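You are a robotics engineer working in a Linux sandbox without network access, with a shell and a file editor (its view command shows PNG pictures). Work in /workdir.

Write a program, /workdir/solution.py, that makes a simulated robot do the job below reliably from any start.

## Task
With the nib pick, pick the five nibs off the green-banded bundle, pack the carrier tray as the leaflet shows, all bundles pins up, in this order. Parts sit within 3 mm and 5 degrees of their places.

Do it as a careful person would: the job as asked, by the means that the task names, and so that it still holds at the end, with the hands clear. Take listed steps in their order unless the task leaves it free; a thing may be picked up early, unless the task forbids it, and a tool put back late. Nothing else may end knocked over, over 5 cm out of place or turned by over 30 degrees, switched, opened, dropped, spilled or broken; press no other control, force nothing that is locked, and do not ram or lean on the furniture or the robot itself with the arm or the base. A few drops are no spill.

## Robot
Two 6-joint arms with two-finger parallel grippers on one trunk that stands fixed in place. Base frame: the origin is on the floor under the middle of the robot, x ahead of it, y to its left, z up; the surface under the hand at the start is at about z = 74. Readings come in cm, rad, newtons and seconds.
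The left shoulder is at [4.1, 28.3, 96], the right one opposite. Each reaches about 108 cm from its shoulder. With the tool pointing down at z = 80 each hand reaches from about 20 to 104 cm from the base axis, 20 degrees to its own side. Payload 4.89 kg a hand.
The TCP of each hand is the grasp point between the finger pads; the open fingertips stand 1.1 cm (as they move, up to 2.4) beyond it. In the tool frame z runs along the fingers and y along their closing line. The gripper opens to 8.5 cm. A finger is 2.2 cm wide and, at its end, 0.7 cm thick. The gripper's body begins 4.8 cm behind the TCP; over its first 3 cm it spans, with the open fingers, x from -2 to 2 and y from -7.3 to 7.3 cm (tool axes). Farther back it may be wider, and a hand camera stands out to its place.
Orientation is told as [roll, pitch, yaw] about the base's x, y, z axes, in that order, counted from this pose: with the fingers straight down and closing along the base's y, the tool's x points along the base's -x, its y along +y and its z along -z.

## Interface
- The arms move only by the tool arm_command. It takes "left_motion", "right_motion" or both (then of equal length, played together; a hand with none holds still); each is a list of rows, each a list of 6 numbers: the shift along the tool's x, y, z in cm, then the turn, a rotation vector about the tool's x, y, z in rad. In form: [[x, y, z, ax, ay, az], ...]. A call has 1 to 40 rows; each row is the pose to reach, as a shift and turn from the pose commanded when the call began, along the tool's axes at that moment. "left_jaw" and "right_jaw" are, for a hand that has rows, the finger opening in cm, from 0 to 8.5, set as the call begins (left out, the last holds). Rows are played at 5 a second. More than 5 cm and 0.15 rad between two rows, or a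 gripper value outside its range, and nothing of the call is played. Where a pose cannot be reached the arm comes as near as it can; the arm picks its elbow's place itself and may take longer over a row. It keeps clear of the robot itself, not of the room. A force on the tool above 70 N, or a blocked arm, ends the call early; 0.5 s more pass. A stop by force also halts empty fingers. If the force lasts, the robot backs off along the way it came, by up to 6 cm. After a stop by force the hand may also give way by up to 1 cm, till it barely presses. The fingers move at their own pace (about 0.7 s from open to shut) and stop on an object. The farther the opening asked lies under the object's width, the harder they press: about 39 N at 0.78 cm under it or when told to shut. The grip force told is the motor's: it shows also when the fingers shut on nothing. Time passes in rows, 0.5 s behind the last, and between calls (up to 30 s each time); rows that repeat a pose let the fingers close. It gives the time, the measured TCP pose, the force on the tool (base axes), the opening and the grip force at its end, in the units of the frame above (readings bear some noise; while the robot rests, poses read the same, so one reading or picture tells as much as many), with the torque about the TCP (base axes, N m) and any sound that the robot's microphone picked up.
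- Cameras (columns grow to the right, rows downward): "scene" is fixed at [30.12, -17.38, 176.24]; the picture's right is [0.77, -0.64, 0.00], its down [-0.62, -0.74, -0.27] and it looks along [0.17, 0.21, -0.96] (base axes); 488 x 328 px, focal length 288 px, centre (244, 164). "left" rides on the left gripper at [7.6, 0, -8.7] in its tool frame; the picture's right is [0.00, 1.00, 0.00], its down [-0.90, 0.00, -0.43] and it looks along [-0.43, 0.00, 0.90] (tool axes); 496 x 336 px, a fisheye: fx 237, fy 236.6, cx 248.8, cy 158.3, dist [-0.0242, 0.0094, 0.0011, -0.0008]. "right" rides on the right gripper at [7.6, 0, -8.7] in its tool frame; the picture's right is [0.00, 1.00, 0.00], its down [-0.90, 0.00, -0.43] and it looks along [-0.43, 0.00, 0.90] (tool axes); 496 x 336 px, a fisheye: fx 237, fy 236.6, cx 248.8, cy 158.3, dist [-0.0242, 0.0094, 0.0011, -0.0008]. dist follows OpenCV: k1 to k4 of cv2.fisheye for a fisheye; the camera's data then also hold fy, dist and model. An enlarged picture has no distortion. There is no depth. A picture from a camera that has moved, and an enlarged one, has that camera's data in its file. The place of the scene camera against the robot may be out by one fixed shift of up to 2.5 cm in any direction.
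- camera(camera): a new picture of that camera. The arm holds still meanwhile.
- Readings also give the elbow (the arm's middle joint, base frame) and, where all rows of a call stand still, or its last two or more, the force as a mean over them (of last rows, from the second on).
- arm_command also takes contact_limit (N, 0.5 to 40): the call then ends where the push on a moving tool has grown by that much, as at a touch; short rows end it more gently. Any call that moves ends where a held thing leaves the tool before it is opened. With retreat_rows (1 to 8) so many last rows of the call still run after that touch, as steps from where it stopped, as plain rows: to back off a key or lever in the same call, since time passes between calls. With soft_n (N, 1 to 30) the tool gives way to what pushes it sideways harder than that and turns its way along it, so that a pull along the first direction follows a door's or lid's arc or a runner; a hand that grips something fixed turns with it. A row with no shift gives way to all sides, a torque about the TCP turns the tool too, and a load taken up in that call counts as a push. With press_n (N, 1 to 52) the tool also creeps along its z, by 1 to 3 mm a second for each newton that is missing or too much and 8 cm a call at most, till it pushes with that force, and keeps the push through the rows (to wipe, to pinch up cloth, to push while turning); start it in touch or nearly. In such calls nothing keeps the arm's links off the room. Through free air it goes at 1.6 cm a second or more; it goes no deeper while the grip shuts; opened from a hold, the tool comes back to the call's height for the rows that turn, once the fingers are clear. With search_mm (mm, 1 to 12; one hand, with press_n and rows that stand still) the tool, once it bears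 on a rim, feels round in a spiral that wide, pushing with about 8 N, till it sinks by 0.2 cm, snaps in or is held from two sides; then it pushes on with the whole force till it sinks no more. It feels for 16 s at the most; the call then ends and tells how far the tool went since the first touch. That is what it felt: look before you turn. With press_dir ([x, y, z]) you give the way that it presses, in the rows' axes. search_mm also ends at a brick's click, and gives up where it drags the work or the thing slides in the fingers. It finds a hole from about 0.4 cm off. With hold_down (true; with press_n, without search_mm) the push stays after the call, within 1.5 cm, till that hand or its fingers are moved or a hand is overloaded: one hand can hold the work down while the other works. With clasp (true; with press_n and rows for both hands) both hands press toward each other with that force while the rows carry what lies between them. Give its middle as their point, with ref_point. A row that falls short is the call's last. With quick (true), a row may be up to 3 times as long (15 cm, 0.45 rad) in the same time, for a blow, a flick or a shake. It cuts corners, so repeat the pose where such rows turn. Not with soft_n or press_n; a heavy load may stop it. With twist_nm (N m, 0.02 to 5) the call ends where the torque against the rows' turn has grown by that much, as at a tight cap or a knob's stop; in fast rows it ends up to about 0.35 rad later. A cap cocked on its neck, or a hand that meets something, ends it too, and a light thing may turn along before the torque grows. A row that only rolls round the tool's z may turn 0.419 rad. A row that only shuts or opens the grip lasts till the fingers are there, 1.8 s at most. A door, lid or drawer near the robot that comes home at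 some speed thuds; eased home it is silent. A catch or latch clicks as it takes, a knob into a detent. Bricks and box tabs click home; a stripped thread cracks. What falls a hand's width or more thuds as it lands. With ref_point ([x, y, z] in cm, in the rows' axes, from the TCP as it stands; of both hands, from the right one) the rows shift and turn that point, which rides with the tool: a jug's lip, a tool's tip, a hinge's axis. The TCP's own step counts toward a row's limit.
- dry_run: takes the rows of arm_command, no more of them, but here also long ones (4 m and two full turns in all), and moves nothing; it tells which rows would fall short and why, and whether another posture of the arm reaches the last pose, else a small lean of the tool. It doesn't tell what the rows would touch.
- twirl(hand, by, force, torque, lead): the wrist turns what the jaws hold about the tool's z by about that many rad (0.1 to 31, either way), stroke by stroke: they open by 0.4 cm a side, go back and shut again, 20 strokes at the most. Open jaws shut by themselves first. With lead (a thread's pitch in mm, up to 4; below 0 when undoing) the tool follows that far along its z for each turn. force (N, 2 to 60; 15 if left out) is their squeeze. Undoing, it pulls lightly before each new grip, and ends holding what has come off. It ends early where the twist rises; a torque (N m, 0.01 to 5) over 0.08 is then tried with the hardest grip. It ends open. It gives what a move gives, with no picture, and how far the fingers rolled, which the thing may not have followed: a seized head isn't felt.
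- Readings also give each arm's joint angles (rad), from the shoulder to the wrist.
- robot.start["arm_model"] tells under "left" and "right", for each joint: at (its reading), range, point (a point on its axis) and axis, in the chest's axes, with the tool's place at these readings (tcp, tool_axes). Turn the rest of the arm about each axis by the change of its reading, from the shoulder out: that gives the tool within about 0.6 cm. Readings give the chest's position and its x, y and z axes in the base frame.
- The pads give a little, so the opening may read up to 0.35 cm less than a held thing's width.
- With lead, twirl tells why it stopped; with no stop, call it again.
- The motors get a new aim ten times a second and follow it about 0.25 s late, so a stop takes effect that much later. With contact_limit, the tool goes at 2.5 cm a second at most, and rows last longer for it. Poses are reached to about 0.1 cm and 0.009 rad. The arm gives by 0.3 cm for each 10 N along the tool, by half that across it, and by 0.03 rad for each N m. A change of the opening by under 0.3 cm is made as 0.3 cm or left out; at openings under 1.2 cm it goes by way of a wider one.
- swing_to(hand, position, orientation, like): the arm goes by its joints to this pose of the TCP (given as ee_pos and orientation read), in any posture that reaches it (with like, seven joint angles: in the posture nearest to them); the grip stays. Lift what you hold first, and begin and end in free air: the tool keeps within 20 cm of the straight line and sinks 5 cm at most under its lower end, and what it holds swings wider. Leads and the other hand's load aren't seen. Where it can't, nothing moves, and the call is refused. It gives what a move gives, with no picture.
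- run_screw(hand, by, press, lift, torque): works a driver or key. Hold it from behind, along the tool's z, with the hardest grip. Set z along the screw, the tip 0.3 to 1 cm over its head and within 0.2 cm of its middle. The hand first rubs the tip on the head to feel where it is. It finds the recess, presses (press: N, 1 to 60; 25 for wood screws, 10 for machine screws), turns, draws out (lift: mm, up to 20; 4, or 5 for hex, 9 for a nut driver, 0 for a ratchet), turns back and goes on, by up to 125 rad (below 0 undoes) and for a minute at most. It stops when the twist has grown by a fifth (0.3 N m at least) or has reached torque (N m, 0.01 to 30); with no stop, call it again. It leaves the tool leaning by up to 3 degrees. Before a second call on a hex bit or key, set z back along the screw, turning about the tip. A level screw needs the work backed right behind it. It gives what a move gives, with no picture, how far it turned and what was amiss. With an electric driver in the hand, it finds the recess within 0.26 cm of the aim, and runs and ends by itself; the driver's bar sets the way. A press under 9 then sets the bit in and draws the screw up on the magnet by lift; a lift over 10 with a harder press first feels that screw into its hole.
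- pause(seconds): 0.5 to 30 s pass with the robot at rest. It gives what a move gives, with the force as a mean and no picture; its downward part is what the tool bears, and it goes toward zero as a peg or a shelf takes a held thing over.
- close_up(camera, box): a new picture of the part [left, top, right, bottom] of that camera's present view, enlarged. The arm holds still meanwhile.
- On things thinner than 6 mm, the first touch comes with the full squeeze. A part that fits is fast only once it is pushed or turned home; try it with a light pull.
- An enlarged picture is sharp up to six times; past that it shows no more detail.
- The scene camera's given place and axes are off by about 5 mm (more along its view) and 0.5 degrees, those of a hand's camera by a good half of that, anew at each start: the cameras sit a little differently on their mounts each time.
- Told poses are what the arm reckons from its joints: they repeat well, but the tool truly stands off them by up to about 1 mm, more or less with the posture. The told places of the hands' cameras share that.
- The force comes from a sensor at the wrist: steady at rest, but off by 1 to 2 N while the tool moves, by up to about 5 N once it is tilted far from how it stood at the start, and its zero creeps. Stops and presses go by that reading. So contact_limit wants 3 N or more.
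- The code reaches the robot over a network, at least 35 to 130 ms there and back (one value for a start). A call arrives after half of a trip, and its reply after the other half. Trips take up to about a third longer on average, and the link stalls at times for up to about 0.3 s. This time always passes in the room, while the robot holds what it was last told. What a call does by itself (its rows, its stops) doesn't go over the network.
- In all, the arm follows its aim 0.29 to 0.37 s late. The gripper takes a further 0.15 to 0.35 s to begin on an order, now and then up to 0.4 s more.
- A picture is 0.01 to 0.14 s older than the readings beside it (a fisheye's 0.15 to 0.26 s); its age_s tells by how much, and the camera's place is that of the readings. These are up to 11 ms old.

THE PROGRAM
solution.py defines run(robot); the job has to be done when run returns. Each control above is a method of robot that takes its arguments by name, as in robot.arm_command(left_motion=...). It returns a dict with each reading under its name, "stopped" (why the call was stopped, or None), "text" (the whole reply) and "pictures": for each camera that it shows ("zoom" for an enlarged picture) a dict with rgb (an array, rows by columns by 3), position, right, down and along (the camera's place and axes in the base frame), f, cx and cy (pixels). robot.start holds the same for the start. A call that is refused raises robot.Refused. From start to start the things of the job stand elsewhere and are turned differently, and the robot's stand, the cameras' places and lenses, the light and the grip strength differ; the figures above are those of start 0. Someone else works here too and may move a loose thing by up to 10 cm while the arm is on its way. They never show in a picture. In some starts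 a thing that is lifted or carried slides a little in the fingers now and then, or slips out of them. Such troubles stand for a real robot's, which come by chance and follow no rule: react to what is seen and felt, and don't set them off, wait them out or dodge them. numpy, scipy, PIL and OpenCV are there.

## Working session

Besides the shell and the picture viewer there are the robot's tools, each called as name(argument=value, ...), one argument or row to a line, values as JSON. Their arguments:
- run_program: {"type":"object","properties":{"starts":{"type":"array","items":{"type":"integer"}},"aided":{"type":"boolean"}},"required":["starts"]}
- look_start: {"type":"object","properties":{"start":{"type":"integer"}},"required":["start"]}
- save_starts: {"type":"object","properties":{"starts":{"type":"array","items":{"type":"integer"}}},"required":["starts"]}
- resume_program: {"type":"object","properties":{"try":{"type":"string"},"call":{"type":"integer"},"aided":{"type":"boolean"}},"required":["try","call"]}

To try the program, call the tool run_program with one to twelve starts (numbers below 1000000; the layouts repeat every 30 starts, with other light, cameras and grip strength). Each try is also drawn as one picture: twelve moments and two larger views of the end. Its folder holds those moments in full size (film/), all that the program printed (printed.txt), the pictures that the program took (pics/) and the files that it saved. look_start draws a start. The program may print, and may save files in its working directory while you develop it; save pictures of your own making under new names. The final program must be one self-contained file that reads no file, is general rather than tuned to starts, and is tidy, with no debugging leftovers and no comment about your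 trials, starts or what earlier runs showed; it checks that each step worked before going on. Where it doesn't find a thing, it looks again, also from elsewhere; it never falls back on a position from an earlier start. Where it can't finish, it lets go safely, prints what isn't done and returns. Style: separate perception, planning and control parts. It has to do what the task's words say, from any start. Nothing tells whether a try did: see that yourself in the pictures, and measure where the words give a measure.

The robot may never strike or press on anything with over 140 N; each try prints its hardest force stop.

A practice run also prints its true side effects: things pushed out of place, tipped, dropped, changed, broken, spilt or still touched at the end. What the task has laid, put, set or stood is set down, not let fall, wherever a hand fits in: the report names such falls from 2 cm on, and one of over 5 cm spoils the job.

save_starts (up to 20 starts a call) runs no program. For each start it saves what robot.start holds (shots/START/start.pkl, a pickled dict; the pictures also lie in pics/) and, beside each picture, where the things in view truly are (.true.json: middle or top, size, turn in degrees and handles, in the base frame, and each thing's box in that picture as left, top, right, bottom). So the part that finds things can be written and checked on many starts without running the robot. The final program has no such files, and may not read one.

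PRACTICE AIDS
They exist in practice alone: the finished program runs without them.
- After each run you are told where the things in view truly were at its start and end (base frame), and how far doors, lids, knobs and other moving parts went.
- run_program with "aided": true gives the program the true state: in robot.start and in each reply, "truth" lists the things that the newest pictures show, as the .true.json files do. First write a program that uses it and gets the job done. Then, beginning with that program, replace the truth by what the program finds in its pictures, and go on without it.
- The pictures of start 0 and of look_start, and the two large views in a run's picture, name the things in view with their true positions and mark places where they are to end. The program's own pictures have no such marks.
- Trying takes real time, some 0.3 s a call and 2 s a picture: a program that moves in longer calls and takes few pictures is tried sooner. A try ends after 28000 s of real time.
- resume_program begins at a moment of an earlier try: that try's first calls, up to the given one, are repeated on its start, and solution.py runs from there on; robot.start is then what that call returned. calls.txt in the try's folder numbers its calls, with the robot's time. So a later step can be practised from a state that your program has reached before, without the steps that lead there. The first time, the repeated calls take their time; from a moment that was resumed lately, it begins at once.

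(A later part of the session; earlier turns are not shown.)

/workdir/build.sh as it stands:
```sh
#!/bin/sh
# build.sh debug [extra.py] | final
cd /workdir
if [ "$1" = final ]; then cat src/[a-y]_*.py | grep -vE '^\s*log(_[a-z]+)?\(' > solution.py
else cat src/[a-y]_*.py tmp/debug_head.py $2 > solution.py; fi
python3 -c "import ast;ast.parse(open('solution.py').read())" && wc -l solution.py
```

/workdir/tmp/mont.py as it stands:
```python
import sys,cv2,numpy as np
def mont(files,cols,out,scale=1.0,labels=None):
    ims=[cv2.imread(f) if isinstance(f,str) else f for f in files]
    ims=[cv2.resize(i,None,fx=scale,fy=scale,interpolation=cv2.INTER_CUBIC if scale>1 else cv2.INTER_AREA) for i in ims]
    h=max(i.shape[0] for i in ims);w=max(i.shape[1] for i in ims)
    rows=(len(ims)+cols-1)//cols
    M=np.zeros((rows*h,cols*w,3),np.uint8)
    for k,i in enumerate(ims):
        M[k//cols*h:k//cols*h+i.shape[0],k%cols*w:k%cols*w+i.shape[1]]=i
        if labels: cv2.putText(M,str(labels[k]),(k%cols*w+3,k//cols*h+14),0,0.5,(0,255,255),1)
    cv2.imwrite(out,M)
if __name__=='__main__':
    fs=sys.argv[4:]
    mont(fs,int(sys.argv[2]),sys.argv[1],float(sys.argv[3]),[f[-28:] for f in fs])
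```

View /workdir/tmp/o.png

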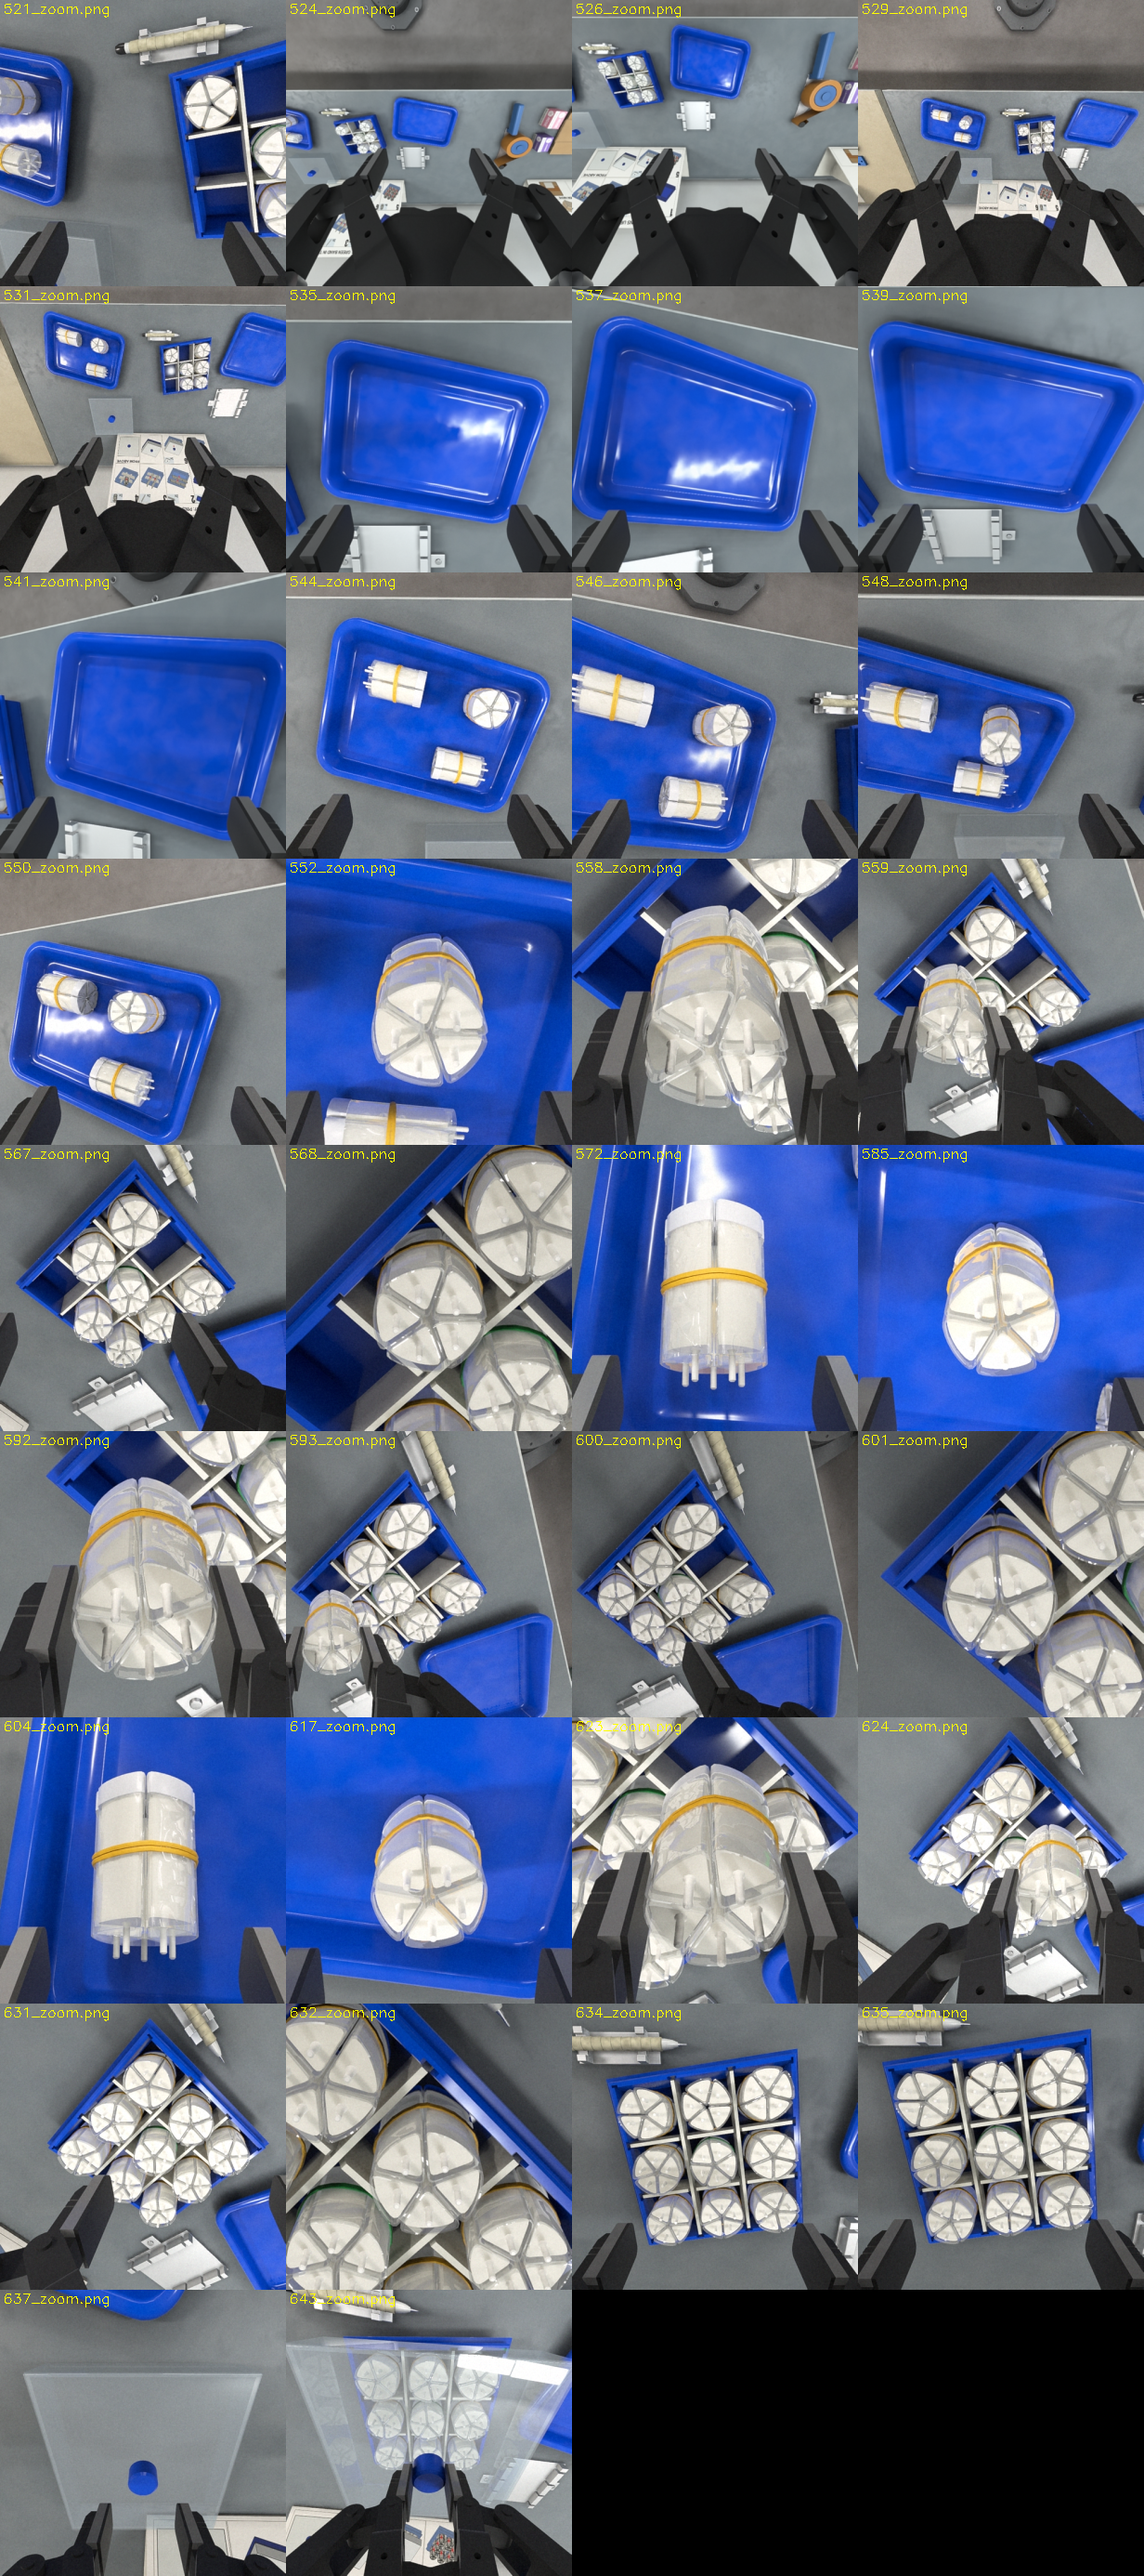

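```bash
cd /workdir && ./build.sh debug && cd runs/041_start257/pics && python3 /workdir/tmp/mont.py /workdir/tmp/o.png 4 0.62 $(ls *.png | awk -F_ '$1>640 && $1<760')
```

```text
2963 solution.py
```

View /workdir/tmp/o.png

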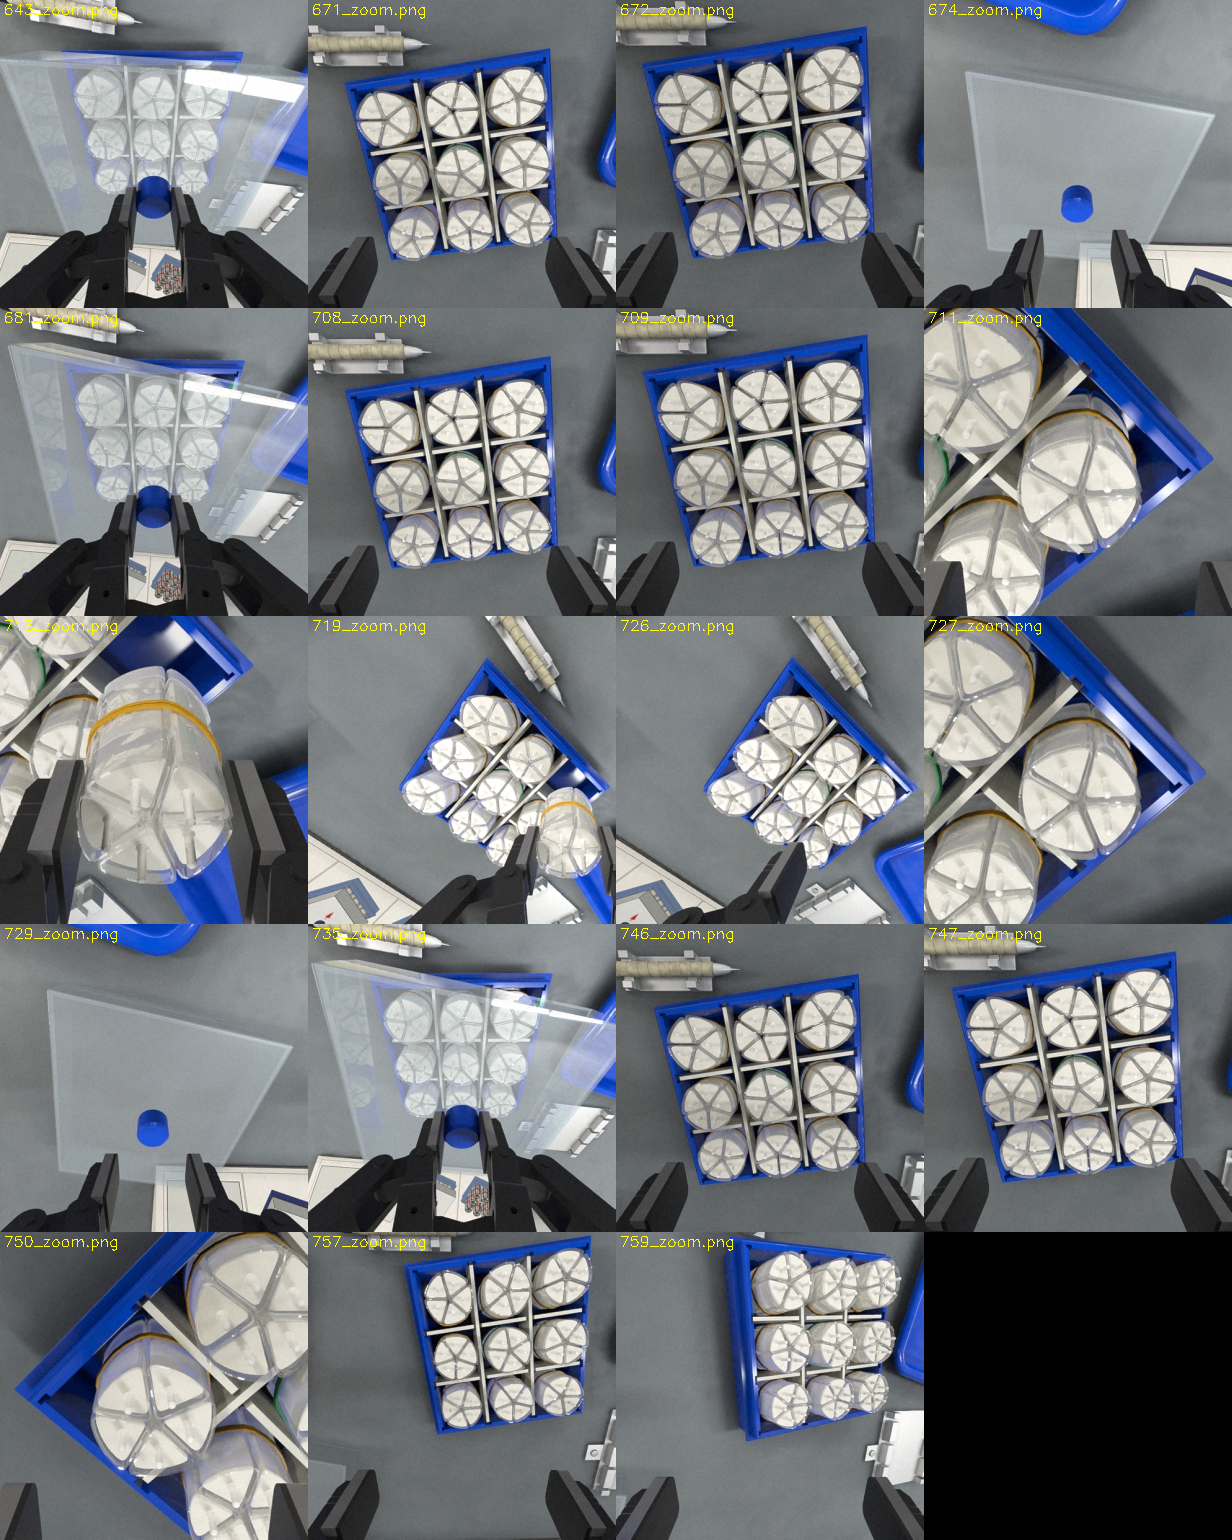

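run_program(
  starts=[257],
  aided=true,
)

```text
start 257: the program ran to its end; ended at 1122 s after 547 calls; force stops 0; side effects: none; picture: runs/042_start257/film.png
truly, at the start (base frame, cm): nib pick middle [68.0, -11.2, 75.7], turned -90.0 degrees; green-banded bundle middle [67.9, 4.0, 76.0], turned 136.0 degrees; carrier tray middle [88.3, -6.9, 76.2], turned -96.0 degrees; slotted divider middle [86.9, 19.0, 76.3], turned -90.0 degrees; slotted divider middle [90.3, 18.8, 76.3], turned -91.0 degrees; slotted divider middle [93.7, 19.0, 76.3], turned -90.0 degrees; slotted divider middle [97.1, 19.0, 76.3], turned -90.0 degrees; picked tube bundle middle [70.4, 30.8, 76.3], turned -96.0 degrees; picked tube bundle middle [78.0, 29.3, 77.7], turned -61.0 degrees; picked tube bundle middle [68.4, 20.6, 76.3], turned 71.0 degrees; picked tube bundle middle [76.1, 19.1, 76.3], turned -103.0 degrees; picked tube bundle middle [71.6, -31.6, 77.7], turned 54.0 degrees; picked tube bundle middle [79.2, -33.7, 76.3], turned 77.0 degrees; picked tube bundle middle [68.9, -41.6, 76.3], turned -103.0 degrees; picked tube bundle middle [76.5, -43.7, 77.7], turned 174.0 degrees; dust hood middle [97.2, -29.7, 77.2], turned -89.0 degrees
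truly, at the end (base frame, cm): nib pick middle [68.0, -11.1, 75.7], turned -90.0 degrees; green-banded bundle middle [78.2, -2.1, 77.8], turned -91.0 degrees; carrier tray middle [78.2, -2.2, 76.2], turned -82.0 degrees; slotted divider middle [80.7, -1.8, 76.3], turned -82.0 degrees; slotted divider middle [75.7, -2.5, 76.3], turned -82.0 degrees; slotted divider middle [77.8, 0.3, 76.3], turned 8.0 degrees; slotted divider middle [78.5, -4.7, 76.3], turned 8.0 degrees; picked tube bundle middle [72.4, 2.1, 77.8], turned -30.0 degrees; picked tube bundle middle [82.5, 3.5, 77.8], turned -91.0 degrees; picked tube bundle middle [77.4, 2.8, 77.8], turned -31.0 degrees; picked tube bundle middle [83.0, -1.4, 77.8], turned -30.0 degrees; picked tube bundle middle [78.9, -7.2, 77.8], turned 114.0 degrees; picked tube bundle middle [73.2, -3.0, 77.8], turned 58.0 degrees; picked tube bundle middle [84.0, -6.3, 77.8], turned 58.0 degrees; picked tube bundle middle [74.0, -7.8, 77.8], turned -125.0 degrees; dust hood middle [78.2, -2.1, 80.5], turned -82.0 degrees
[686 c344] Could not yet pack the eight other bundles: the bundle slipped out of the left hand.
[1028 c500] Could not yet pack the eight other bundles: the bundle slipped out of the right hand.
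[1122 c547] The job is done.
[1122 c547] real 993 cpu 54
```

```bash
cd /workdir; cat src/h_pick.py src/i_refit.py src/d_fit.py; cat tmp/lib.py
```

```text
# ------------------------------------------------- perception: pick and hood

def pick_edges(view, pose, reach):
    tape = outline(view, pose, [PICK_TAPE], 2.0)
    points, normals = outline(view, pose, [PICK_CONE], 2.0)
    bare = points[:, 0] > 4.6
    return [Edges(view, pose, *tape, warmth(view.rgb), reach, 5, share=1.0),
            Edges(view, pose, points[bare], normals[bare], greyness(view.rgb), reach, 4, share=1.0)]


def fit_pick(view, pose, freedoms, doubt=0.6):
    scale = view.scale(pose.p)
    return fit_pose(pose, lambda p, reach: pick_edges(view, p, reach), freedoms,
                    [max(2.0, r * scale) for r in (doubt, 0.3, 0.2, 0.1)], max(1.0, scale / 20))


def picks(view, centre, half):
    """The nib pick, as a frame in its middle with x toward the needle: a warm shaft between a black and a white end."""
    top = TopMap([view], TABLE + 1.4, centre, half + 8.0, 0.1)
    warm, level = warmth(top.rgb), np.log(greyness(top.rgb) + 10)
    yaws, scores = np.radians(np.arange(0, 360, 3.0)), []
    for yaw in yaws:
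        strip = Strip(top, yaw)
        tint, grey = strip.take(np.clip(warm, -15, 45)), strip.take(level)
        shaft = [strip.mean(tint, x - 1.3, x + 1.3, 0.5) for x in (-3.1, -0.3, 2.5)]
        proud = np.min([part - np.maximum(strip.aside(part, -1.1), strip.aside(part, 1.1)) for part in shaft], axis=0)
        ends = strip.mean(grey, 4.4, 5.1, 0.3) - strip.mean(grey, -6.15, -5.6, 0.3)
        scores.append(strip.give(np.minimum(proud / 20, ends) + 0.2 * ends))
    found = []
    for pose, _ in top.best_places(scores, yaws, 0.6, 6.0, 2):
        close = view.eye.p[2] < pose.p[2] + 30
        height = fit_pick(view, pose, free(x=0.4, y=0.4, z=1.0, yaw=0.05))[0].p[2] - TABLE if close else PICK_REST
        pose.p = view.at_height(view.project(pose.p), TABLE + (PICK_REST if height > 1.1 else PICK_RADIUS))
        pose, share = fit_pick(view, pose, free(x=0.4, y=0.4, yaw=0.05))
        if share > 0.55:
            found.append(pose)
    return found


def hood_edges(view, pose, reach):
    """The edges of the clear hood's roof, but for those that have the foot of a wall close beside them."""
    sides = [about_z(k * np.pi / 2) for k in range(4)]
    sides = [side for side in sides if not -0.3 < pose.local(view.eye.p) @ side[:, 0] - HOOD_HALF < 6]
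    edge = np.array([[HOOD_HALF, y, HOOD_ROOF] for y in np.arange(-7.6, 7.7, 0.25)])
    points, outward = np.vstack([edge @ side.T for side in sides]), np.repeat([side[:, 0] for side in sides], len(edge), axis=0)
    return Edges(view, pose, points, picture_normals(view, pose, points, outward), view.rgb.mean(axis=-1), reach, 2.5, share=1.0)


def knobs(view, centre, half, base=TABLE):
    """Places of small round blue patches with no blue near them."""
    top = TopMap([view], base + KNOB_TOP - 0.6, centre, half + 4.5, 0.2)
    blue, radius = blueness(top.rgb) > 0.25, np.hypot(*top.stencil(4.5, 0.0))
    score = top.mean_under(blue, radius < 1.0) - 2 * top.mean_under(blue, (radius > 2.4) & (radius < 4.4))
    return [pose.shifted(UP * (base - top.z)) for pose, _ in top.best_places([score], [0.0], 0.7, 5.0, 3)]


def hoods(view, centre, half, floor):
    """The dust hood, as a frame under its middle: a blue knob in the middle of a faint square."""
    found = []
    for base in (TABLE, TABLE + TRAY_LEDGE):
        for pose in knobs(view, centre, half, base):
            pose, share = fit_knob(view, pose)
            if share > 0.35 and (floor(pose.p) > TABLE) == (base > TABLE):
                pose, share = fit_hood(view, pose @ Pose(R=about_z(hood_yaw(view, pose))), free(x=0.3, y=0.3, yaw=0.03))
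                found += [pose] * (share > 0.5)
    return found


def hood_yaw(view, pose):
    grey, yaws, scores = view.rgb.mean(axis=-1), np.radians(np.arange(0, 90, 1.0)), []
    inner, outer = (np.array([[HOOD_HALF + step, y, HOOD_ROOF] for y in np.arange(-7.5, 7.6, 0.5)]) for step in (-0.3, 0.3))
    for yaw in np.r_[yaws, yaws + np.pi / 2, yaws + np.pi, yaws - np.pi / 2]:
        a, b = (view.project((pose @ Pose(R=about_z(yaw)))(line)) for line in (inner, outer))
        scores.append(np.mean(np.clip(view.sample(a, grey) - view.sample(b, grey), -5, 8) * view.shows(a) * view.shows(b)))
    return yaws[np.reshape(scores, (4, -1)).sum(axis=0).argmax()]


def knob_edges(view, pose, reach):
    return Edges(view, pose, *outline(view, pose, [KNOB], 1.0), blue_excess(view.rgb), reach, 14, share=1.0)


def fit_knob(view, pose):
    return fit_pose(pose, lambda p, reach: [knob_edges(view, p, reach)], free(x=0.4, y=0.4),
                    [max(2.0, r * view.scale(pose.p)) for r in (0.8, 0.4, 0.2)])


def fit_hood(view, pose, freedoms):
    scale = view.scale(pose.p)
    return fit_pose(fit_knob(view, pose)[0], lambda p, reach: [hood_edges(view, p, reach), knob_edges(view, p, reach)], freedoms,
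                    [max(2.0, r * scale) for r in (0.45, 0.3, 0.15)], max(1.0, scale / 14))


def trays(view, centre, half):
    top = TopMap([view], TABLE + TRAY_LEDGE, centre, half + 14.0, 0.3)
    found = []
    for pose, score in blue_frames(top, (8.1, 8.1), np.pi / 2, 4):
        pose, share = fit_blue(view, pose.shifted(-UP * TRAY_LEDGE), TRAY_PARTS, free(x=1, y=1, yaw=0.1), 1.2)
        if score > 0.55 and share > 0.55:
            found.append(pose)
    return found


# ------------------------------------------ perception: finding and following

def detect(kind, view, centre, half, floor):
    """Poses of the things of a kind that one view shows within about `half` cm of a point; a divider on edge takes more views."""
    if kind in BUNDLES:
        return bundles(view, centre, half, floor, kind == "green bundle")
    if kind == "divider":
        return flat_dividers(view, centre, half)
    if kind == "hood":
        return hoods(view, centre, half, floor)
    return (picks if kind == "pick" else trays)(view, centre, half)


def fit_divider(view, pose, freedoms):
    crest = crest_of(pose)
    fitted, share = fit_crest(view, crest, freedoms)
    return fitted @ crest.inverse() @ pose, share


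def fit_standing(view, pose, floor):
    """Fits a divider on its edge; where it is about as high as it would stand, it is taken to stand."""
    fits = [fit_divider(view, pose @ Pose([0, aside, 0]), free(x=0.3, y=0.3, z=0.3, yaw=0.03)) for aside in (0, 0.25, -0.25, 0.5, -0.5)]
    pose, share = fits[0] if fits[0][1] > 0.6 else max(fits, key=lambda fit: fit[1])
    crest, height = crest_of(pose).p, floor(pose.p) + DIVIDER_HEIGHT
    if abs(crest[2] - height) > 0.6:
        return pose, share
    return fit_divider(view, pose.shifted(view.at_height(view.project(crest), height) - crest), free(x=0.3, y=0.3, yaw=0.03))


def refit(kind, view, pose, floor, hidden=False, seated=False):
    """The pose of a resting thing as a close view shows it; None if it is not about where it was."""
    former = pose
    if kind in BUNDLES and upright(pose):
        return next((found for found in standing_bundles(view, pose.p, 1.5, floor) if apart(found.p, pose.p) < 1.5), None)
    if kind in BUNDLES:
        pose, share = fit_body(view, pose)
        share *= band_count(view, pose, kind == "green bundle") > 2
    elif kind == "divider" and lying(pose):
        pose, share = fit_face(view, pose, 0.45)
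        share *= share > 0.6
    elif kind == "divider":
        pose, share = fit_divider(view, pose, free(y=0.3, yaw=0.03)) if seated else fit_standing(view, pose, floor)
    elif kind == "pick":
        fits = [fit_pick(view, pose @ Pose([along, 0, 0]), free(x=0.4, y=0.4, yaw=0.05)) for along in (0, -1, 1, -2, 2)]
        pose, share = max(fits, key=lambda fit: fit[1])
        share *= share > 0.65
    elif kind == "hood":
        pose, share = fit_hood(view, pose, free(x=0.3, y=0.3, yaw=0.03))
    elif kind == "bin":
        pose, share = fit_blue(view, pose, BIN_PARTS, free(x=1, y=1, yaw=0.1), 1.5)
    else:
        pose, share = fit_blue(view, pose, TRAY_PARTS, free(x=0.5, y=0.5, z=0.05, yaw=0.05), 0.8, hidden)
        pose = Pose([*pose.p[:2], TABLE], pose.R)
    log("refit", kind, round(share, 2))
    return pose if share > 0.4 and abs(pose.p[2] - former.p[2]) < 0.7 else None


def own_axes(tool, pose, twists):
    """Twists about the TCP, told in the axes of a thing in the fingers."""
    held = tool.inverse() @ pose
    return np.hstack([(twists[:, :3] + np.cross(twists[:, 3:], held.p)) @ held.R, twists[:, 3:] @ held.R])


def refit_held(kind, view, held):
    """The pose in the tool frame of a thing in the fingers; None if the view does not show it there."""
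    tool, pose, least = view.tool, view.tool @ held, 0.4
    sliding = free(x=0.2, y=0.05, z=0.3, pitch=0.04)
    if kind == "divider":
        pose, share = fit_hanging_divider(view, pose)
    elif kind in BUNDLES:
        (pose, share), least = fit_hanging(view, pose, own_axes(tool, pose, sliding)), 0.77
    elif kind == "hood":
        pose, share = fit_hood(view, pose, free(x=0.2, y=0.2, z=0.2, yaw=0.03))
    else:
        # One picture tells little about the pick's distance, so its swing under a push is preferred to a free slide.
        (pose, share), slid = (fit_pick(view, pose, np.vstack([ways, free(yaw=0.004)]))
                               for ways in (free(x=0.1, y=0.05, pitch=0.04), own_axes(tool, pose, sliding)))
        if slid[1] > share + 0.05:
            pose, share = slid
        least = 0.72 if pose.R[:, 0] @ (tool @ held).R[:, 0] > 0.97 else 0.85
    log("refit_held", kind, round(share, 2))
    return tool.inverse() @ pose if share > least else None


# ------------------------------------------------ perception: outline fitting

def hull_of(pixels):
    return cv2.convexHull(pixels.astype(np.float32), returnPoints=False)[:, 0]


def hull_normals(corners):
    along = np.roll(corners, -1, axis=0) - corners
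    normals = np.column_stack([along[:, 1], -along[:, 0]]) / np.maximum(np.linalg.norm(along, axis=1), 1e-9)[:, None]
    return normals * np.sign(np.sum(normals * (corners - corners.mean(axis=0))))


def covered(view, pixels, solids, margin):
    """Which pixels lie within `margin` pixels of the picture of any of the convex solids."""
    hit = np.zeros(len(pixels), bool)
    for solid in solids:
        corners = view.project(solid)
        corners = corners[hull_of(corners)]
        normals = hull_normals(corners)
        hit |= (pixels @ normals.T - np.sum(corners * normals, axis=1)).max(axis=1) < margin
    return hit


def outline(view, pose, parts, spacing=5.0):
    """Points (in the thing's frame) on the outline of its convex parts, with outward normals in the picture."""
    points, normals = [], []
    for index, part in enumerate(parts):
        pixels = view.project(pose(part))
        order = hull_of(pixels)
        lengths = np.linalg.norm(np.roll(pixels[order], -1, axis=0) - pixels[order], axis=1)
        ends = np.cumsum(lengths)
        places = np.arange(spacing / 2, min(ends[-1], 6000), spacing)
        side = np.searchsorted(ends, places)
        share = (1 - (ends[side] - places) / lengths[side])[:, None]
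        found = part[order[side]] * (1 - share) + part[np.roll(order, -1)[side]] * share
        others = [pose(p) for i, p in enumerate(parts) if i != index]
        free = ~covered(view, view.project(pose(found)), others, 1.0)
        points.append(found[free])
        normals.append(hull_normals(pixels[order])[side][free])
    return np.vstack(points), np.vstack(normals)


def picture_normals(view, pose, points, outward):
    """Unit vectors in the picture along which the points move when they go `outward`."""
    normals = view.project(pose(points + 0.02 * np.asarray(outward))) - view.project(pose(points))
    return normals / (np.linalg.norm(normals, axis=1, keepdims=True) + 1e-9)


def profiles(view, image, pixels, normals, reach):
    """Values of `image` along each normal, in half-pixel steps, smoothed along the edge."""
    steps = np.arange(-reach - 3, reach + 3.1, 0.5)
    tangents = normals[:, ::-1] * [1, -1]
    lines = pixels[:, None] + steps[None, :, None] * normals[:, None]
    return steps, np.mean([view.sample(lines + k * tangents[:, None], image) for k in (-2, -1, 0, 1, 2)], axis=0)


def pick_peaks(steps, response, reach, least, share):
    """Per row, the place of the last peak that is at least `least` and `share` of the highest."""
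    before, here, after = response[:, :-2], response[:, 1:-1], response[:, 2:]
    peaks = (here > before) & (here >= after) & (here > least) & (np.abs(steps[1:-1]) <= reach)
    peaks &= here >= share * np.where(peaks, here, 0).max(axis=1, keepdims=True)
    index = peaks.shape[1] - 1 - np.argmax(peaks[:, ::-1], axis=1)
    a, b, c = (v[np.arange(len(index)), index] for v in (before, here, after))
    return steps[index + 1] + 0.25 * (a - c) / np.minimum(a - 2 * b + c, -1e-6), peaks.any(axis=1)


class Edges:
    """Where a picture shows the edges that belong to given points of a model."""

    def __init__(self, view, pose, points, normals, image, reach, least, hidden=False, share=0.35, ridge=0.0, either=False):
        pixels = view.project(pose(points))
        usable = view.shows(pixels, hidden) & view.shows(pixels + normals * (2 + reach / 2), hidden)
        self.view, self.tried = view, int(usable.sum())
        self.points, self.normals, self.pixels = points[usable], normals[usable], pixels[usable]
        if self.tried:
            steps, values = profiles(view, image, self.pixels, self.normals, reach + 2 * ridge)
            if ridge:
                response = ndimage.gaussian_filter1d(values, 2 * ridge, axis=1, order=2, mode="nearest") * -(2 * ridge) ** 2
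            else:
                response = ndimage.gaussian_filter1d(values, 2.0, axis=1, order=1, mode="nearest") * -5
            offsets, found = pick_peaks(steps, np.abs(response) if either else response, reach, least, share)
            self.pixels = (self.pixels + offsets[:, None] * self.normals)[found]
            self.points, self.normals = self.points[found], self.normals[found]

    def misses(self, pose, eye=None):
        return np.sum((self.view.project(pose(self.points), eye) - self.pixels) * self.normals, axis=1)


def fit_pose(pose, measure, freedoms, reaches, slack=1.0):
    """Moves a pose till its model lies on the edges that `measure(pose, reach)` finds.

    `freedoms` are rows of shift and turn in the thing's own axes, each scaled to what is plausible.
    Gives the pose and the share of the model's points that found their edge.
    """
    freedoms = np.asarray(freedoms, float)
    for reach in reaches:
        edges = measure(pose, reach)
        if sum(len(e.points) for e in edges) < 12:
            return pose, 0.0
        misses = lambda x: np.concatenate([e.misses(pose.nudged(x @ freedoms)) for e in edges] + [0.3 * x])
        result = least_squares(misses, np.zeros(len(freedoms)), loss="cauchy", f_scale=slack * max(0.5, reach / 5))
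        pose = pose.nudged(result.x @ freedoms)
    good = np.sum(np.abs(result.fun[:-len(freedoms)]) < 1.2 * slack)
    return pose, float(good / max(sum(e.tried for e in edges), 30))


def free(x=0.0, y=0.0, z=0.0, roll=0.0, pitch=0.0, yaw=0.0):
    scales = np.diag([x, y, z, roll, pitch, yaw])
    return scales[scales.any(axis=1)]
import glob,pickle,sys
sys.path.insert(0,'/workdir/tmp')
for _f in sorted(glob.glob('/workdir/src/[a-y]_*.py')): exec(compile(open(_f).read(),_f,'exec'))
np.set_printoptions(precision=3,suppress=True,linewidth=170)
def start(s): return pickle.load(open(f'/workdir/shots/{s}/start.pkl','rb'))
def models(s=0):
    d=start(s); return {h:ArmModel(d['arm_model'][h],np.array(d['chest position'])) for h in HANDS}
import builtins
DEBUG=True
def log(*a): print(*a)
def load(name):
    d=pickle.load(open(name if name.endswith('.pkl') else name+'.pkl','rb')); v=View.__new__(View); v.__dict__.update(d)
    v.rgb=(cv2.imdecode(d['rgb'],1) if d['rgb'].ndim<3 else d['rgb']).astype(np.float32); v.told=Pose(*d['told']); v.eye=Pose(*d['eye']); v.focal=float(np.ravel(v.focal)[0])
    v.blocked=np.unpackbits(d['blocked']).reshape(v.rgb.shape[:2])>0 if 'blocked' in d else np.zeros(v.rgb.shape[:2],bool)
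    if 'tool' in d: v.tool=Pose(*d['tool'])
    return v
def rectify(v,o,ex,ey,rx,ry,s,grid=1.0,gain=1.0):
    """plane picture with grid; x right, y down"""
    xs=np.arange(rx[0],rx[1],1/s); ys=np.arange(ry[0],ry[1],1/s)
    X,Y=np.meshgrid(xs,ys); P=np.asarray(o,float)+X[...,None]*np.asarray(ex,float)+Y[...,None]*np.asarray(ey,float)
    uv=v.project(P); im=v.sample(uv); im[~v.shows(uv,border=0)]//=3
    im=np.ascontiguousarray((255*np.clip(im/255,0,1)**(1/gain))[...,::-1]).astype(np.uint8)
    if grid:
        ov=im.copy()
        for g in np.arange(np.ceil(rx[0]/grid)*grid,rx[1],grid):
            c=int(round((g-rx[0])*s)); ov[:,c:c+1]=(0,255,0); cv2.putText(im,f'{g:g}',(c+1,10),0,.35,(0,255,255),1)
        for g in np.arange(np.ceil(ry[0]/grid)*grid,ry[1],grid):
            c=int(round((g-ry[0])*s)); ov[c:c+1]=(0,255,0); cv2.putText(im,f'{g:g}',(1,c-1),0,.35,(0,255,255),1)
        m=(ov!=im).any(2)&(ov==(0,255,0)).all(2); im[m]=(im[m]*.65+ov[m]*.35).astype(np.uint8)
    return im
from mont import mont
CAL0={'left':np.array([.1386,-.1768,-.2161,.0057,-.0104,-.0022]),'right':np.array([.0398,-.0779,-.5435,-.0007,-.0057,-.0026])}
def oldv(n,h): return View(pickle.load(open(n+'.pkl','rb')),CAL0[h])
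def draw(v,pts=(),edges=(),s=1):
    im=cv2.resize(np.ascontiguousarray(v.rgb[...,::-1]).astype(np.uint8),None,fx=s,fy=s,interpolation=cv2.INTER_CUBIC)
    for k,P in enumerate(pts):
        for u in v.project(np.atleast_2d(P)): cv2.circle(im,tuple(int(round(a)) for a in np.clip((u+.5)*s-.5,-9,9999)),1,[(0,0,255),(0,255,0),(255,0,255),(0,255,255),(255,255,0)][k%5],-1)
    for e in edges:
        for u in e.pixels: cv2.circle(im,tuple(int(round(a)) for a in (u+.5)*s-.5),1,(0,255,255),-1)
    return im
S12=[2,4,5,6,15,19,20,29]
def truth(d):
    T={}
    for t in pickle.load(open(d+'truth.pkl','rb')): T.setdefault(t['name'],[]).append(t)
    return T
def bgr(rgb): return np.ascontiguousarray(np.clip(rgb,0,255)[...,::-1]).astype(np.uint8)
def loadc(s,n):
    v=load(f'runs/012_start{s}/'+n); v.eye=v.told.nudged(pickle.load(open('tmp/cal12.pkl','rb'))[s,n.split('_')[0]]); return v
def bench_of(v):
    b=Bench()
    for kind,p,R,lost,seat,held in v.things:
        if kind=='rack': continue
        t=b.add(kind,Pose(p,R))
        if seat: t.seat=b.one('tray').pose.inverse()@t.pose
    b.front=min(t.pose.p[0] for t in b.all('bin'))-BIN_HALF[0]-1
    return b
import io,zlib
class _Un(pickle.Unpickler):
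    def persistent_load(self, pid): return {'none': lambda a: None, 'class': lambda a: globals()[a], 'array': lambda a: np.zeros(a, np.uint8)}[pid[0]](pid[1])
def job_at(run,call):
    f=open(f'/workdir/runs/{run}/states.pkl','rb')
    while True:
        n,b=pickle.load(f)
        if n==call: return _Un(io.BytesIO(zlib.decompress(b))).load()
def log_change(*a): pass
def log_round(*a): pass
def refresh(j):
    for t in j.bench.things: t.shape=SHAPES[t.kind]
    j.bench.__dict__.setdefault('avoided',[])
    for h in j.hands.values(): h.arm.__dict__.setdefault('balks',[])
    return j
```

```bash
cd /workdir && cat src/n_scout.py src/c_view.py; grep -n "correction\|hood" runs/042_start257/log.txt | head -30
```

```text
# ----------------------------------------------------------- control: looking

class Scout:
    """Looks for things with the hands' cameras and keeps the bench up to date."""

    CENTRE, HALF = np.array([75.0, 0.0]), np.array([45.0, 65.0])
    COUNTS = {"tray": 1, "bundle": 8, "green bundle": 1, "pick": 1, "divider": 4, "hood": 1}
    SPOT_SIZES = {"bundle": (3.0, 2.1), "green bundle": (3.0, 2.1), "pick": (5.5, 1.4), "divider": (8.5, 7.0)}
    ROUND = [{"lean": 0.4, "pitch": -0.35}, {"pitch": 0.2}, {"lean": -0.4, "pitch": -0.35}]
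    PERCHES = (RACK_FLOOR / 2, 2.0, TRAY_RIM)  # heights that a divider may stand at: on a floor, on rails or a bin, on the tray
    CALIBRATION = [{}, {"roll": 1.5}, {"roll": -1.5}, {"lean": 0.5}, {"lean": -0.5}]

    def __init__(self, hands, bench):
        self.hands, self.bench = hands, bench
        self.panoramas, self.spots, self.overviews = [], [], 0

    def survey(self):
        self.overview()
        for hand in self.hands.values():
            self.find("tray")
            if not hand.correction.any():
                self.calibrate(hand)
        for kind in ("hood", "pick", "bundle", "green bundle", "divider"):
            self.find(kind)
        self.bench.add_fixtures()

    def overview(self):
        """Wide pictures from high up: they show the bins, the backdrop, and pale spots worth a closer look."""
        bench, shift = self.bench, (0, 5, -5)[self.overviews % 3]
        self.panoramas, self.overviews = [], self.overviews + 1
        for hand in self.hands.values():
            for x in (56, 78):
                hand.travel(Pose([x + shift, 22 * SIDE[hand.name] + shift, 114], tool_axes(0)), jaw=8.5)
                self.panoramas.append(hand.panorama())
        bins, self.rough_tray = bins_and_tray(self.panoramas, self.CENTRE, self.HALF)
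        if not bench.all("bin"):
            if len(bins) < 2:
                raise Trouble("the two bins are not in sight")
            for pose in bins:
                bench.add("bin", pose)
            bench.front = min(pose.p[0] for pose in bins) - BIN_HALF[0] - 1
        top, pale = pale_shares(self.panoramas, self.CENTRE, self.HALF, bench.front)
        bench.backdrop = backdrop_foot(top, (pale > 0) & (top.points[..., 0] > bench.front + 32))
        self.spots = pale_spots(top, (pale >= 0.5) & ~bench.in_container(top.points) & (bench.before_backdrop(top.points) > 0.5))

    def calibrate(self, hand):
        """Finds how the hand's camera sits, from views of the tray."""
        tray = self.bench.one("tray")
        yaw, views = bearing(tray.pose.p - hand.arm.points[0]), []
        stations = [(np.zeros(3), options) for options in self.CALIBRATION]
        for shift, options in stations + [(heading(yaw + np.pi / 2) * side * 9, {}) for side in (-1, 1)]:
            tool = vantage(hand.arm, self.bench, tray.pose.p + shift, 29, yaw, 0.0, **options)
            if tool:
                hand.travel(tool, jaw=8.5)
                views.append(hand.zoom(tray.pose.p, 28))
        correction, pose, errors = calibrate(views, tray.pose, hand.correction)
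        log("calibrated", hand.name, correction, pose.p, errors)
        if np.sum(errors < 0.06) < max(4, len(views) - 1):
            raise tray.missing("the views of the tray do not agree")
        hand.correction = correction
        self.bench.update(tray, pose)

    def hand_for(self, point):
        """The hand that reaches a point best; one that is already out is preferred, and one with a load is not sent away."""
        merit = lambda hand: hand.arm.slack(point) + 6 * (hand.pose.p[0] > 43) + 1000 * bool(hand.load)
        return max(self.hands.values(), key=merit)

    def look(self, point, width=30, hand=None, **slant):
        """A picture of a place from above, or None where no hand gets there."""
        hand = hand or self.hand_for(point)
        tool = vantage(hand.arm, self.bench, point, 0.93 * width, **slant)
        if tool is None:
            return None
        hand.travel(tool, jaw=8.5)
        view = hand.zoom(point, width)
        if hand.load and hand.load.kind != "hood":
            view.blocked |= view.silhouette(hand.load.solids(), 4)
        return view

    def likely_places(self, kind):
        bench = self.bench
        if kind == "tray":
            return [self.rough_tray.p] if self.rough_tray else []
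        if kind == "hood":
            seen = [pose.p for view in self.panoramas for pose in knobs(view, self.CENTRE, self.HALF)
                    if bench.before_backdrop(pose.p) > 3 and not bench.in_container(pose.p)]
            return sorted(seen, key=lambda point: -sum(apart(point, other) < 4 for other in seen) + abs(point[1]) / 100)[:4]
        unlike = lambda spot: np.abs(np.sort(spot[1])[::-1] - self.SPOT_SIZES[kind]).sum() + abs(spot[0].p[1]) / 30
        bins, spots = [thing.pose.p for thing in bench.all("bin")], [pose.p for pose, _ in sorted(self.spots, key=unlike)[:3]]
        return (bins + spots if kind == "bundle" else spots + bins) + [bench.one("tray").pose.p]

    def places(self, kind, last_seen):
        """Where to look, and with what sideways lean: likely places first, then the whole bench."""
        if last_seen:
            shifts = [np.zeros(3)] + [heading(k * np.pi / 2) * 8 for k in range(4)]
            yield from ((point + shift, 0.0) for shift in shifts for point in last_seen)
            if any(hand.load for hand in self.hands.values()):
                return
            self.overview()
        likely = self.likely_places(kind)
        if kind == "divider" and likely:
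            yield from ((likely[0] + [dx, 0, 0], 0.0) for dx in (0, 8, -8))
        yield from ((point, lean) for lean in (0.0, 0.3, -0.3) for point in likely)
        for y, x in itertools.product((0, 18, -18, 36, -36), (10, 26, 42)):
            yield np.array([self.bench.front + x, self.bench.middle_line() + y, TABLE]), 0.0

    def find(self, kind):
        """Looks till every thing of a kind is accounted for."""
        bench, count = self.bench, self.COUNTS[kind]
        complete = lambda: sum(not thing.lost for thing in bench.all(kind)) >= count
        if complete():
            return
        last_seen = [thing.middle for thing in bench.all(kind) if thing.lost]
        for point, lean in self.places(kind, last_seen):
            point = np.array([max(point[0], bench.front + 5), point[1], TABLE + 2])
            view = self.look(point, 24 if kind in ("pick", "green bundle") else 30, lean=lean)
            if view is None:
                continue
            for thing in bench.all("bin"):
                if apart(thing.pose.p, point) < 1:
                    thing.pose = refit("bin", view, thing.pose, bench.floor) or thing.pose
            seen = [Thing(kind, pose) for pose in detect(kind, view, point, 12, bench.floor)]
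            if kind == "divider" or last_seen and kind in SEARCHES:
                seen = self.look_round(kind, point, view, list(filter(bench.is_new, seen)), bool(last_seen))
            for thing in seen:
                bench.register(thing, count)
            log("looked for", kind, point, lean, [(thing.middle.round(1).tolist(), int(thing.askew)) for thing in bench.all(kind) if not thing.lost and (thing.askew or apart(thing.middle, point) < 18)])
            if complete():
                return
        raise Trouble(f"a {kind} cannot be found")

    def look_round(self, kind, point, view, level, mislaid):
        """Sees from three more sides whether things that seem to lie level do so, and finds those on edge or, if mislaid, askew."""
        point = np.array([*level[0].middle[:2], point[2]]) if level else point
        width = 34 if kind == "hood" else 30 if kind == "divider" else 27
        views = [view] + list(filter(None, (self.look(point, width, **slant) for slant in self.ROUND)))
        leaning, perched = [], []
        if len(views) > 2:
            leaning = [Thing(kind, pose, askew=True) for pose in fallen(kind, views, point, 12)] if mislaid else []
            again = [Thing(kind, pose) for thing in level for other in views[1:] for pose in detect(kind, other, thing.middle, 3, self.bench.floor)]
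            log_round(kind, level, leaning)
            level = [thing for thing in level if any(thing.is_like(other, 0.8, 0.2) for other in leaning + again)]
        if kind == "divider":
            standing = standing_dividers(views, point, 12, self.PERCHES if mislaid else self.PERCHES[:1])
            raised = lambda pose: pose.p[2] > TABLE + RACK_FLOOR + DIVIDER_HEIGHT / 2
            level += [Thing(kind, pose) for pose in standing if not raised(pose)]
            perched = [Thing(kind, pose, askew=True) for pose in standing if mislaid and raised(pose)]
            log_round(kind, level, perched)
        return [next((other for other in level if other.is_like(thing, 0.6, 0.2)), thing) for thing in leaning] + level + perched

    def find_lost(self):
        for kind in self.COUNTS:
            if any(thing.lost for thing in self.bench.all(kind)):
                self.find(kind)

    def screens(self, view, thing):
        """The pixels in which loads and packed things may hide a thing."""
        loads = [hand.load for hand in self.hands.values() if hand.load]
        others = [other for other in self.bench.things if other is not thing and other.kind != "hood"
                  and (other in loads or other.seat and other.kind in BUNDLES)]
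        return view.silhouette([solid for other in others for solid in other.solids()], 3)

    def confirm(self, view, thing):
        """Updates a resting thing from a close view."""
        pose = view and refit(thing.kind, view, thing.pose, self.bench.floor, self.screens(view, thing), bool(thing.seat))
        if pose is None:
            raise thing.missing(f"the {thing.kind} is not where it was")
        log_change(thing, pose)
        self.bench.update(thing, pose)
        thing.lost = False

    def check(self, hand, thing):
        """Takes a picture of a resting thing from where the hand is, and updates it."""
        self.confirm(hand.zoom(thing.middle + UP * 3 * (thing.kind == "tray"), 11 if thing.kind in BUNDLES else 26), thing)

    def check_load(self, hand):
        """Takes a picture of the thing in the fingers, and updates how it sits there."""
        thing = hand.load
        view = hand.zoom(thing.middle, 9 if thing.kind in BUNDLES else 14 if thing.kind == "pick" else 24)
        held = refit_held(thing.kind, view, hand.held)
        if held is None:
            raise Trouble(f"the {thing.kind} does not show where it should be in the {hand.name} hand")
        log_change(thing, view.tool @ held)
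        hand.held, thing.pose = held, view.tool @ held


# ------------------------------------------------------ perception: pictures

class View:
    """An enlarged picture with the place of the camera that took it."""

    def __init__(self, picture, correction=np.zeros(6)):
        self.rgb = np.asarray(picture["rgb"]).astype(np.float32)
        self.told = camera_pose(picture)
        self.eye = self.told.nudged(correction)
        self.focal = float(picture["f"])
        self.centre = np.array([picture["cx"], picture["cy"]]) - 0.5
        self.size = np.array(self.rgb.shape[1::-1])
        self.blocked = np.zeros(self.rgb.shape[:2], bool)

    def seen_in(self, frame):
        """The same picture, with its camera given in another frame."""
        view = copy.copy(self)
        view.eye = frame.inverse() @ self.eye
        return view

    def project(self, points, eye=None):
        q = (eye or self.eye).local(points)
        return self.centre + self.focal * q[..., :2] / np.maximum(q[..., 2:], 0.1)

    def rays(self, pixels):
        q = (np.asarray(pixels, float) - self.centre) / self.focal
        rays = np.concatenate([q, np.ones_like(q[..., :1])], axis=-1) @ self.eye.R.T
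        return rays / np.linalg.norm(rays, axis=-1, keepdims=True)

    def on_plane(self, pixels, point, normal=UP):
        rays = self.rays(pixels)
        return self.eye.p + rays * ((np.asarray(point) - self.eye.p) @ normal / (rays @ normal))[..., None]

    def at_height(self, pixels, z):
        return self.on_plane(pixels, UP * z)

    def scale(self, point):
        """Pixels per cm at a point."""
        return self.focal / self.eye.local(point)[..., 2]

    def sample(self, pixels, image=None):
        image = self.rgb if image is None else image
        pixels = np.asarray(pixels, np.float32)
        flat = pixels.reshape(-1, 2)
        padded = np.vstack([flat, np.zeros((-len(flat) % 512 + 512, 2), np.float32)]).reshape(-1, 512, 2)
        values = cv2.remap(image, padded, None, cv2.INTER_LINEAR, borderMode=cv2.BORDER_REPLICATE)
        return values.reshape((-1,) + image.shape[2:])[:len(flat)].reshape(pixels.shape[:-1] + image.shape[2:])

    def silhouette(self, solids, margin=0.0):
        """The pixels that the convex solids cover, grown by `margin` pixels."""
        mask = np.zeros(self.rgb.shape[:2], np.uint8)
        for solid in solids:
            corners = np.clip(self.project(solid), -20000, 20000).round().astype(np.int32)
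            cv2.fillConvexPoly(mask, cv2.convexHull(corners), 1)
        if margin < 1 or not mask.any():
            return mask > 0
        return cv2.distanceTransform(1 - mask, cv2.DIST_L2, 3) <= margin

    def shows(self, pixels, hidden=False, border=3):
        """Which pixels lie in the picture and are hidden neither by the gripper nor by `hidden`."""
        inside = np.all((pixels >= border) & (pixels <= self.size - 1 - border), axis=-1)
        column, row = np.moveaxis(np.clip(pixels, 0, self.size - 1).round().astype(int), -1, 0)
        return inside & ~(self.blocked | hidden)[row, column]


def camera_pose(picture):
    axes = np.column_stack([picture["right"], picture["down"], picture["along"]])
    return Pose(picture["position"], Rotation.from_matrix(axes).as_matrix())


def triangulate(views, pixels):
    """The point nearest to the sight lines through the given pixels."""
    A, b = np.zeros((3, 3)), np.zeros(3)
    for view, pixel in zip(views, pixels):
        ray = view.rays(pixel)
        across = np.eye(3) - np.outer(ray, ray)
        A, b = A + across, b + across @ view.eye.p
    return np.linalg.solve(A, b)


def blueness(rgb):
    return (rgb[..., 2] - np.maximum(rgb[..., 0], 0.6 * rgb[..., 1])) / (rgb[..., 2] + rgb[..., 0] + 20)


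def blue_excess(rgb):
    return rgb[..., 2] - rgb[..., 0]


def paleness(rgb):
    return rgb[..., :2].mean(axis=-1)


def greyness(rgb):
    return rgb.min(axis=-1)


def vividness(rgb):
    return rgb[..., :2].max(axis=-1) - rgb[..., 2]


def warmth(rgb):
    return 250 * (rgb[..., 0] - rgb[..., 2]) / (rgb[..., 0] + rgb[..., 2] + 40)
5:[91 c46 v20] looked for hood [ 97.3 -29.1  76. ] 0.0 [([97.2, -29.6, 74.0], 0)]
328:[1073 c525 v132] STEP fit the hood
340:[1077 c528 v134] take hood [ 97.198 -29.59   74.   ] [ 96.726 -29.59   81.145] [ 0.199 -0.    -0.98 ] 4.05
341:[1081 c530 v135] refit hood 0.77
342:[1081 c530 v135]   seen hood [ 97.18 -29.59  74.  ] change [-0.02 -0.    0.  ] [0.  0.  1.3] vs truth [-0.02  0.11 -3.2 ] yaw 91.3/-89.0 tilt 0.0/0
344:[1095 c536 v136] refit_held hood 0.83
345:[1095 c536 v136]   seen hood [78.19 -1.91 82.58] change [ 0.01  0.09 -0.01] [ 0.  -0.  -0.8] vs truth [-0.01  0.09 -3.32] yaw 97.8/-82.0 tilt 0.1/0
348:[1102 c538 v136] lowered hood 0.03
```

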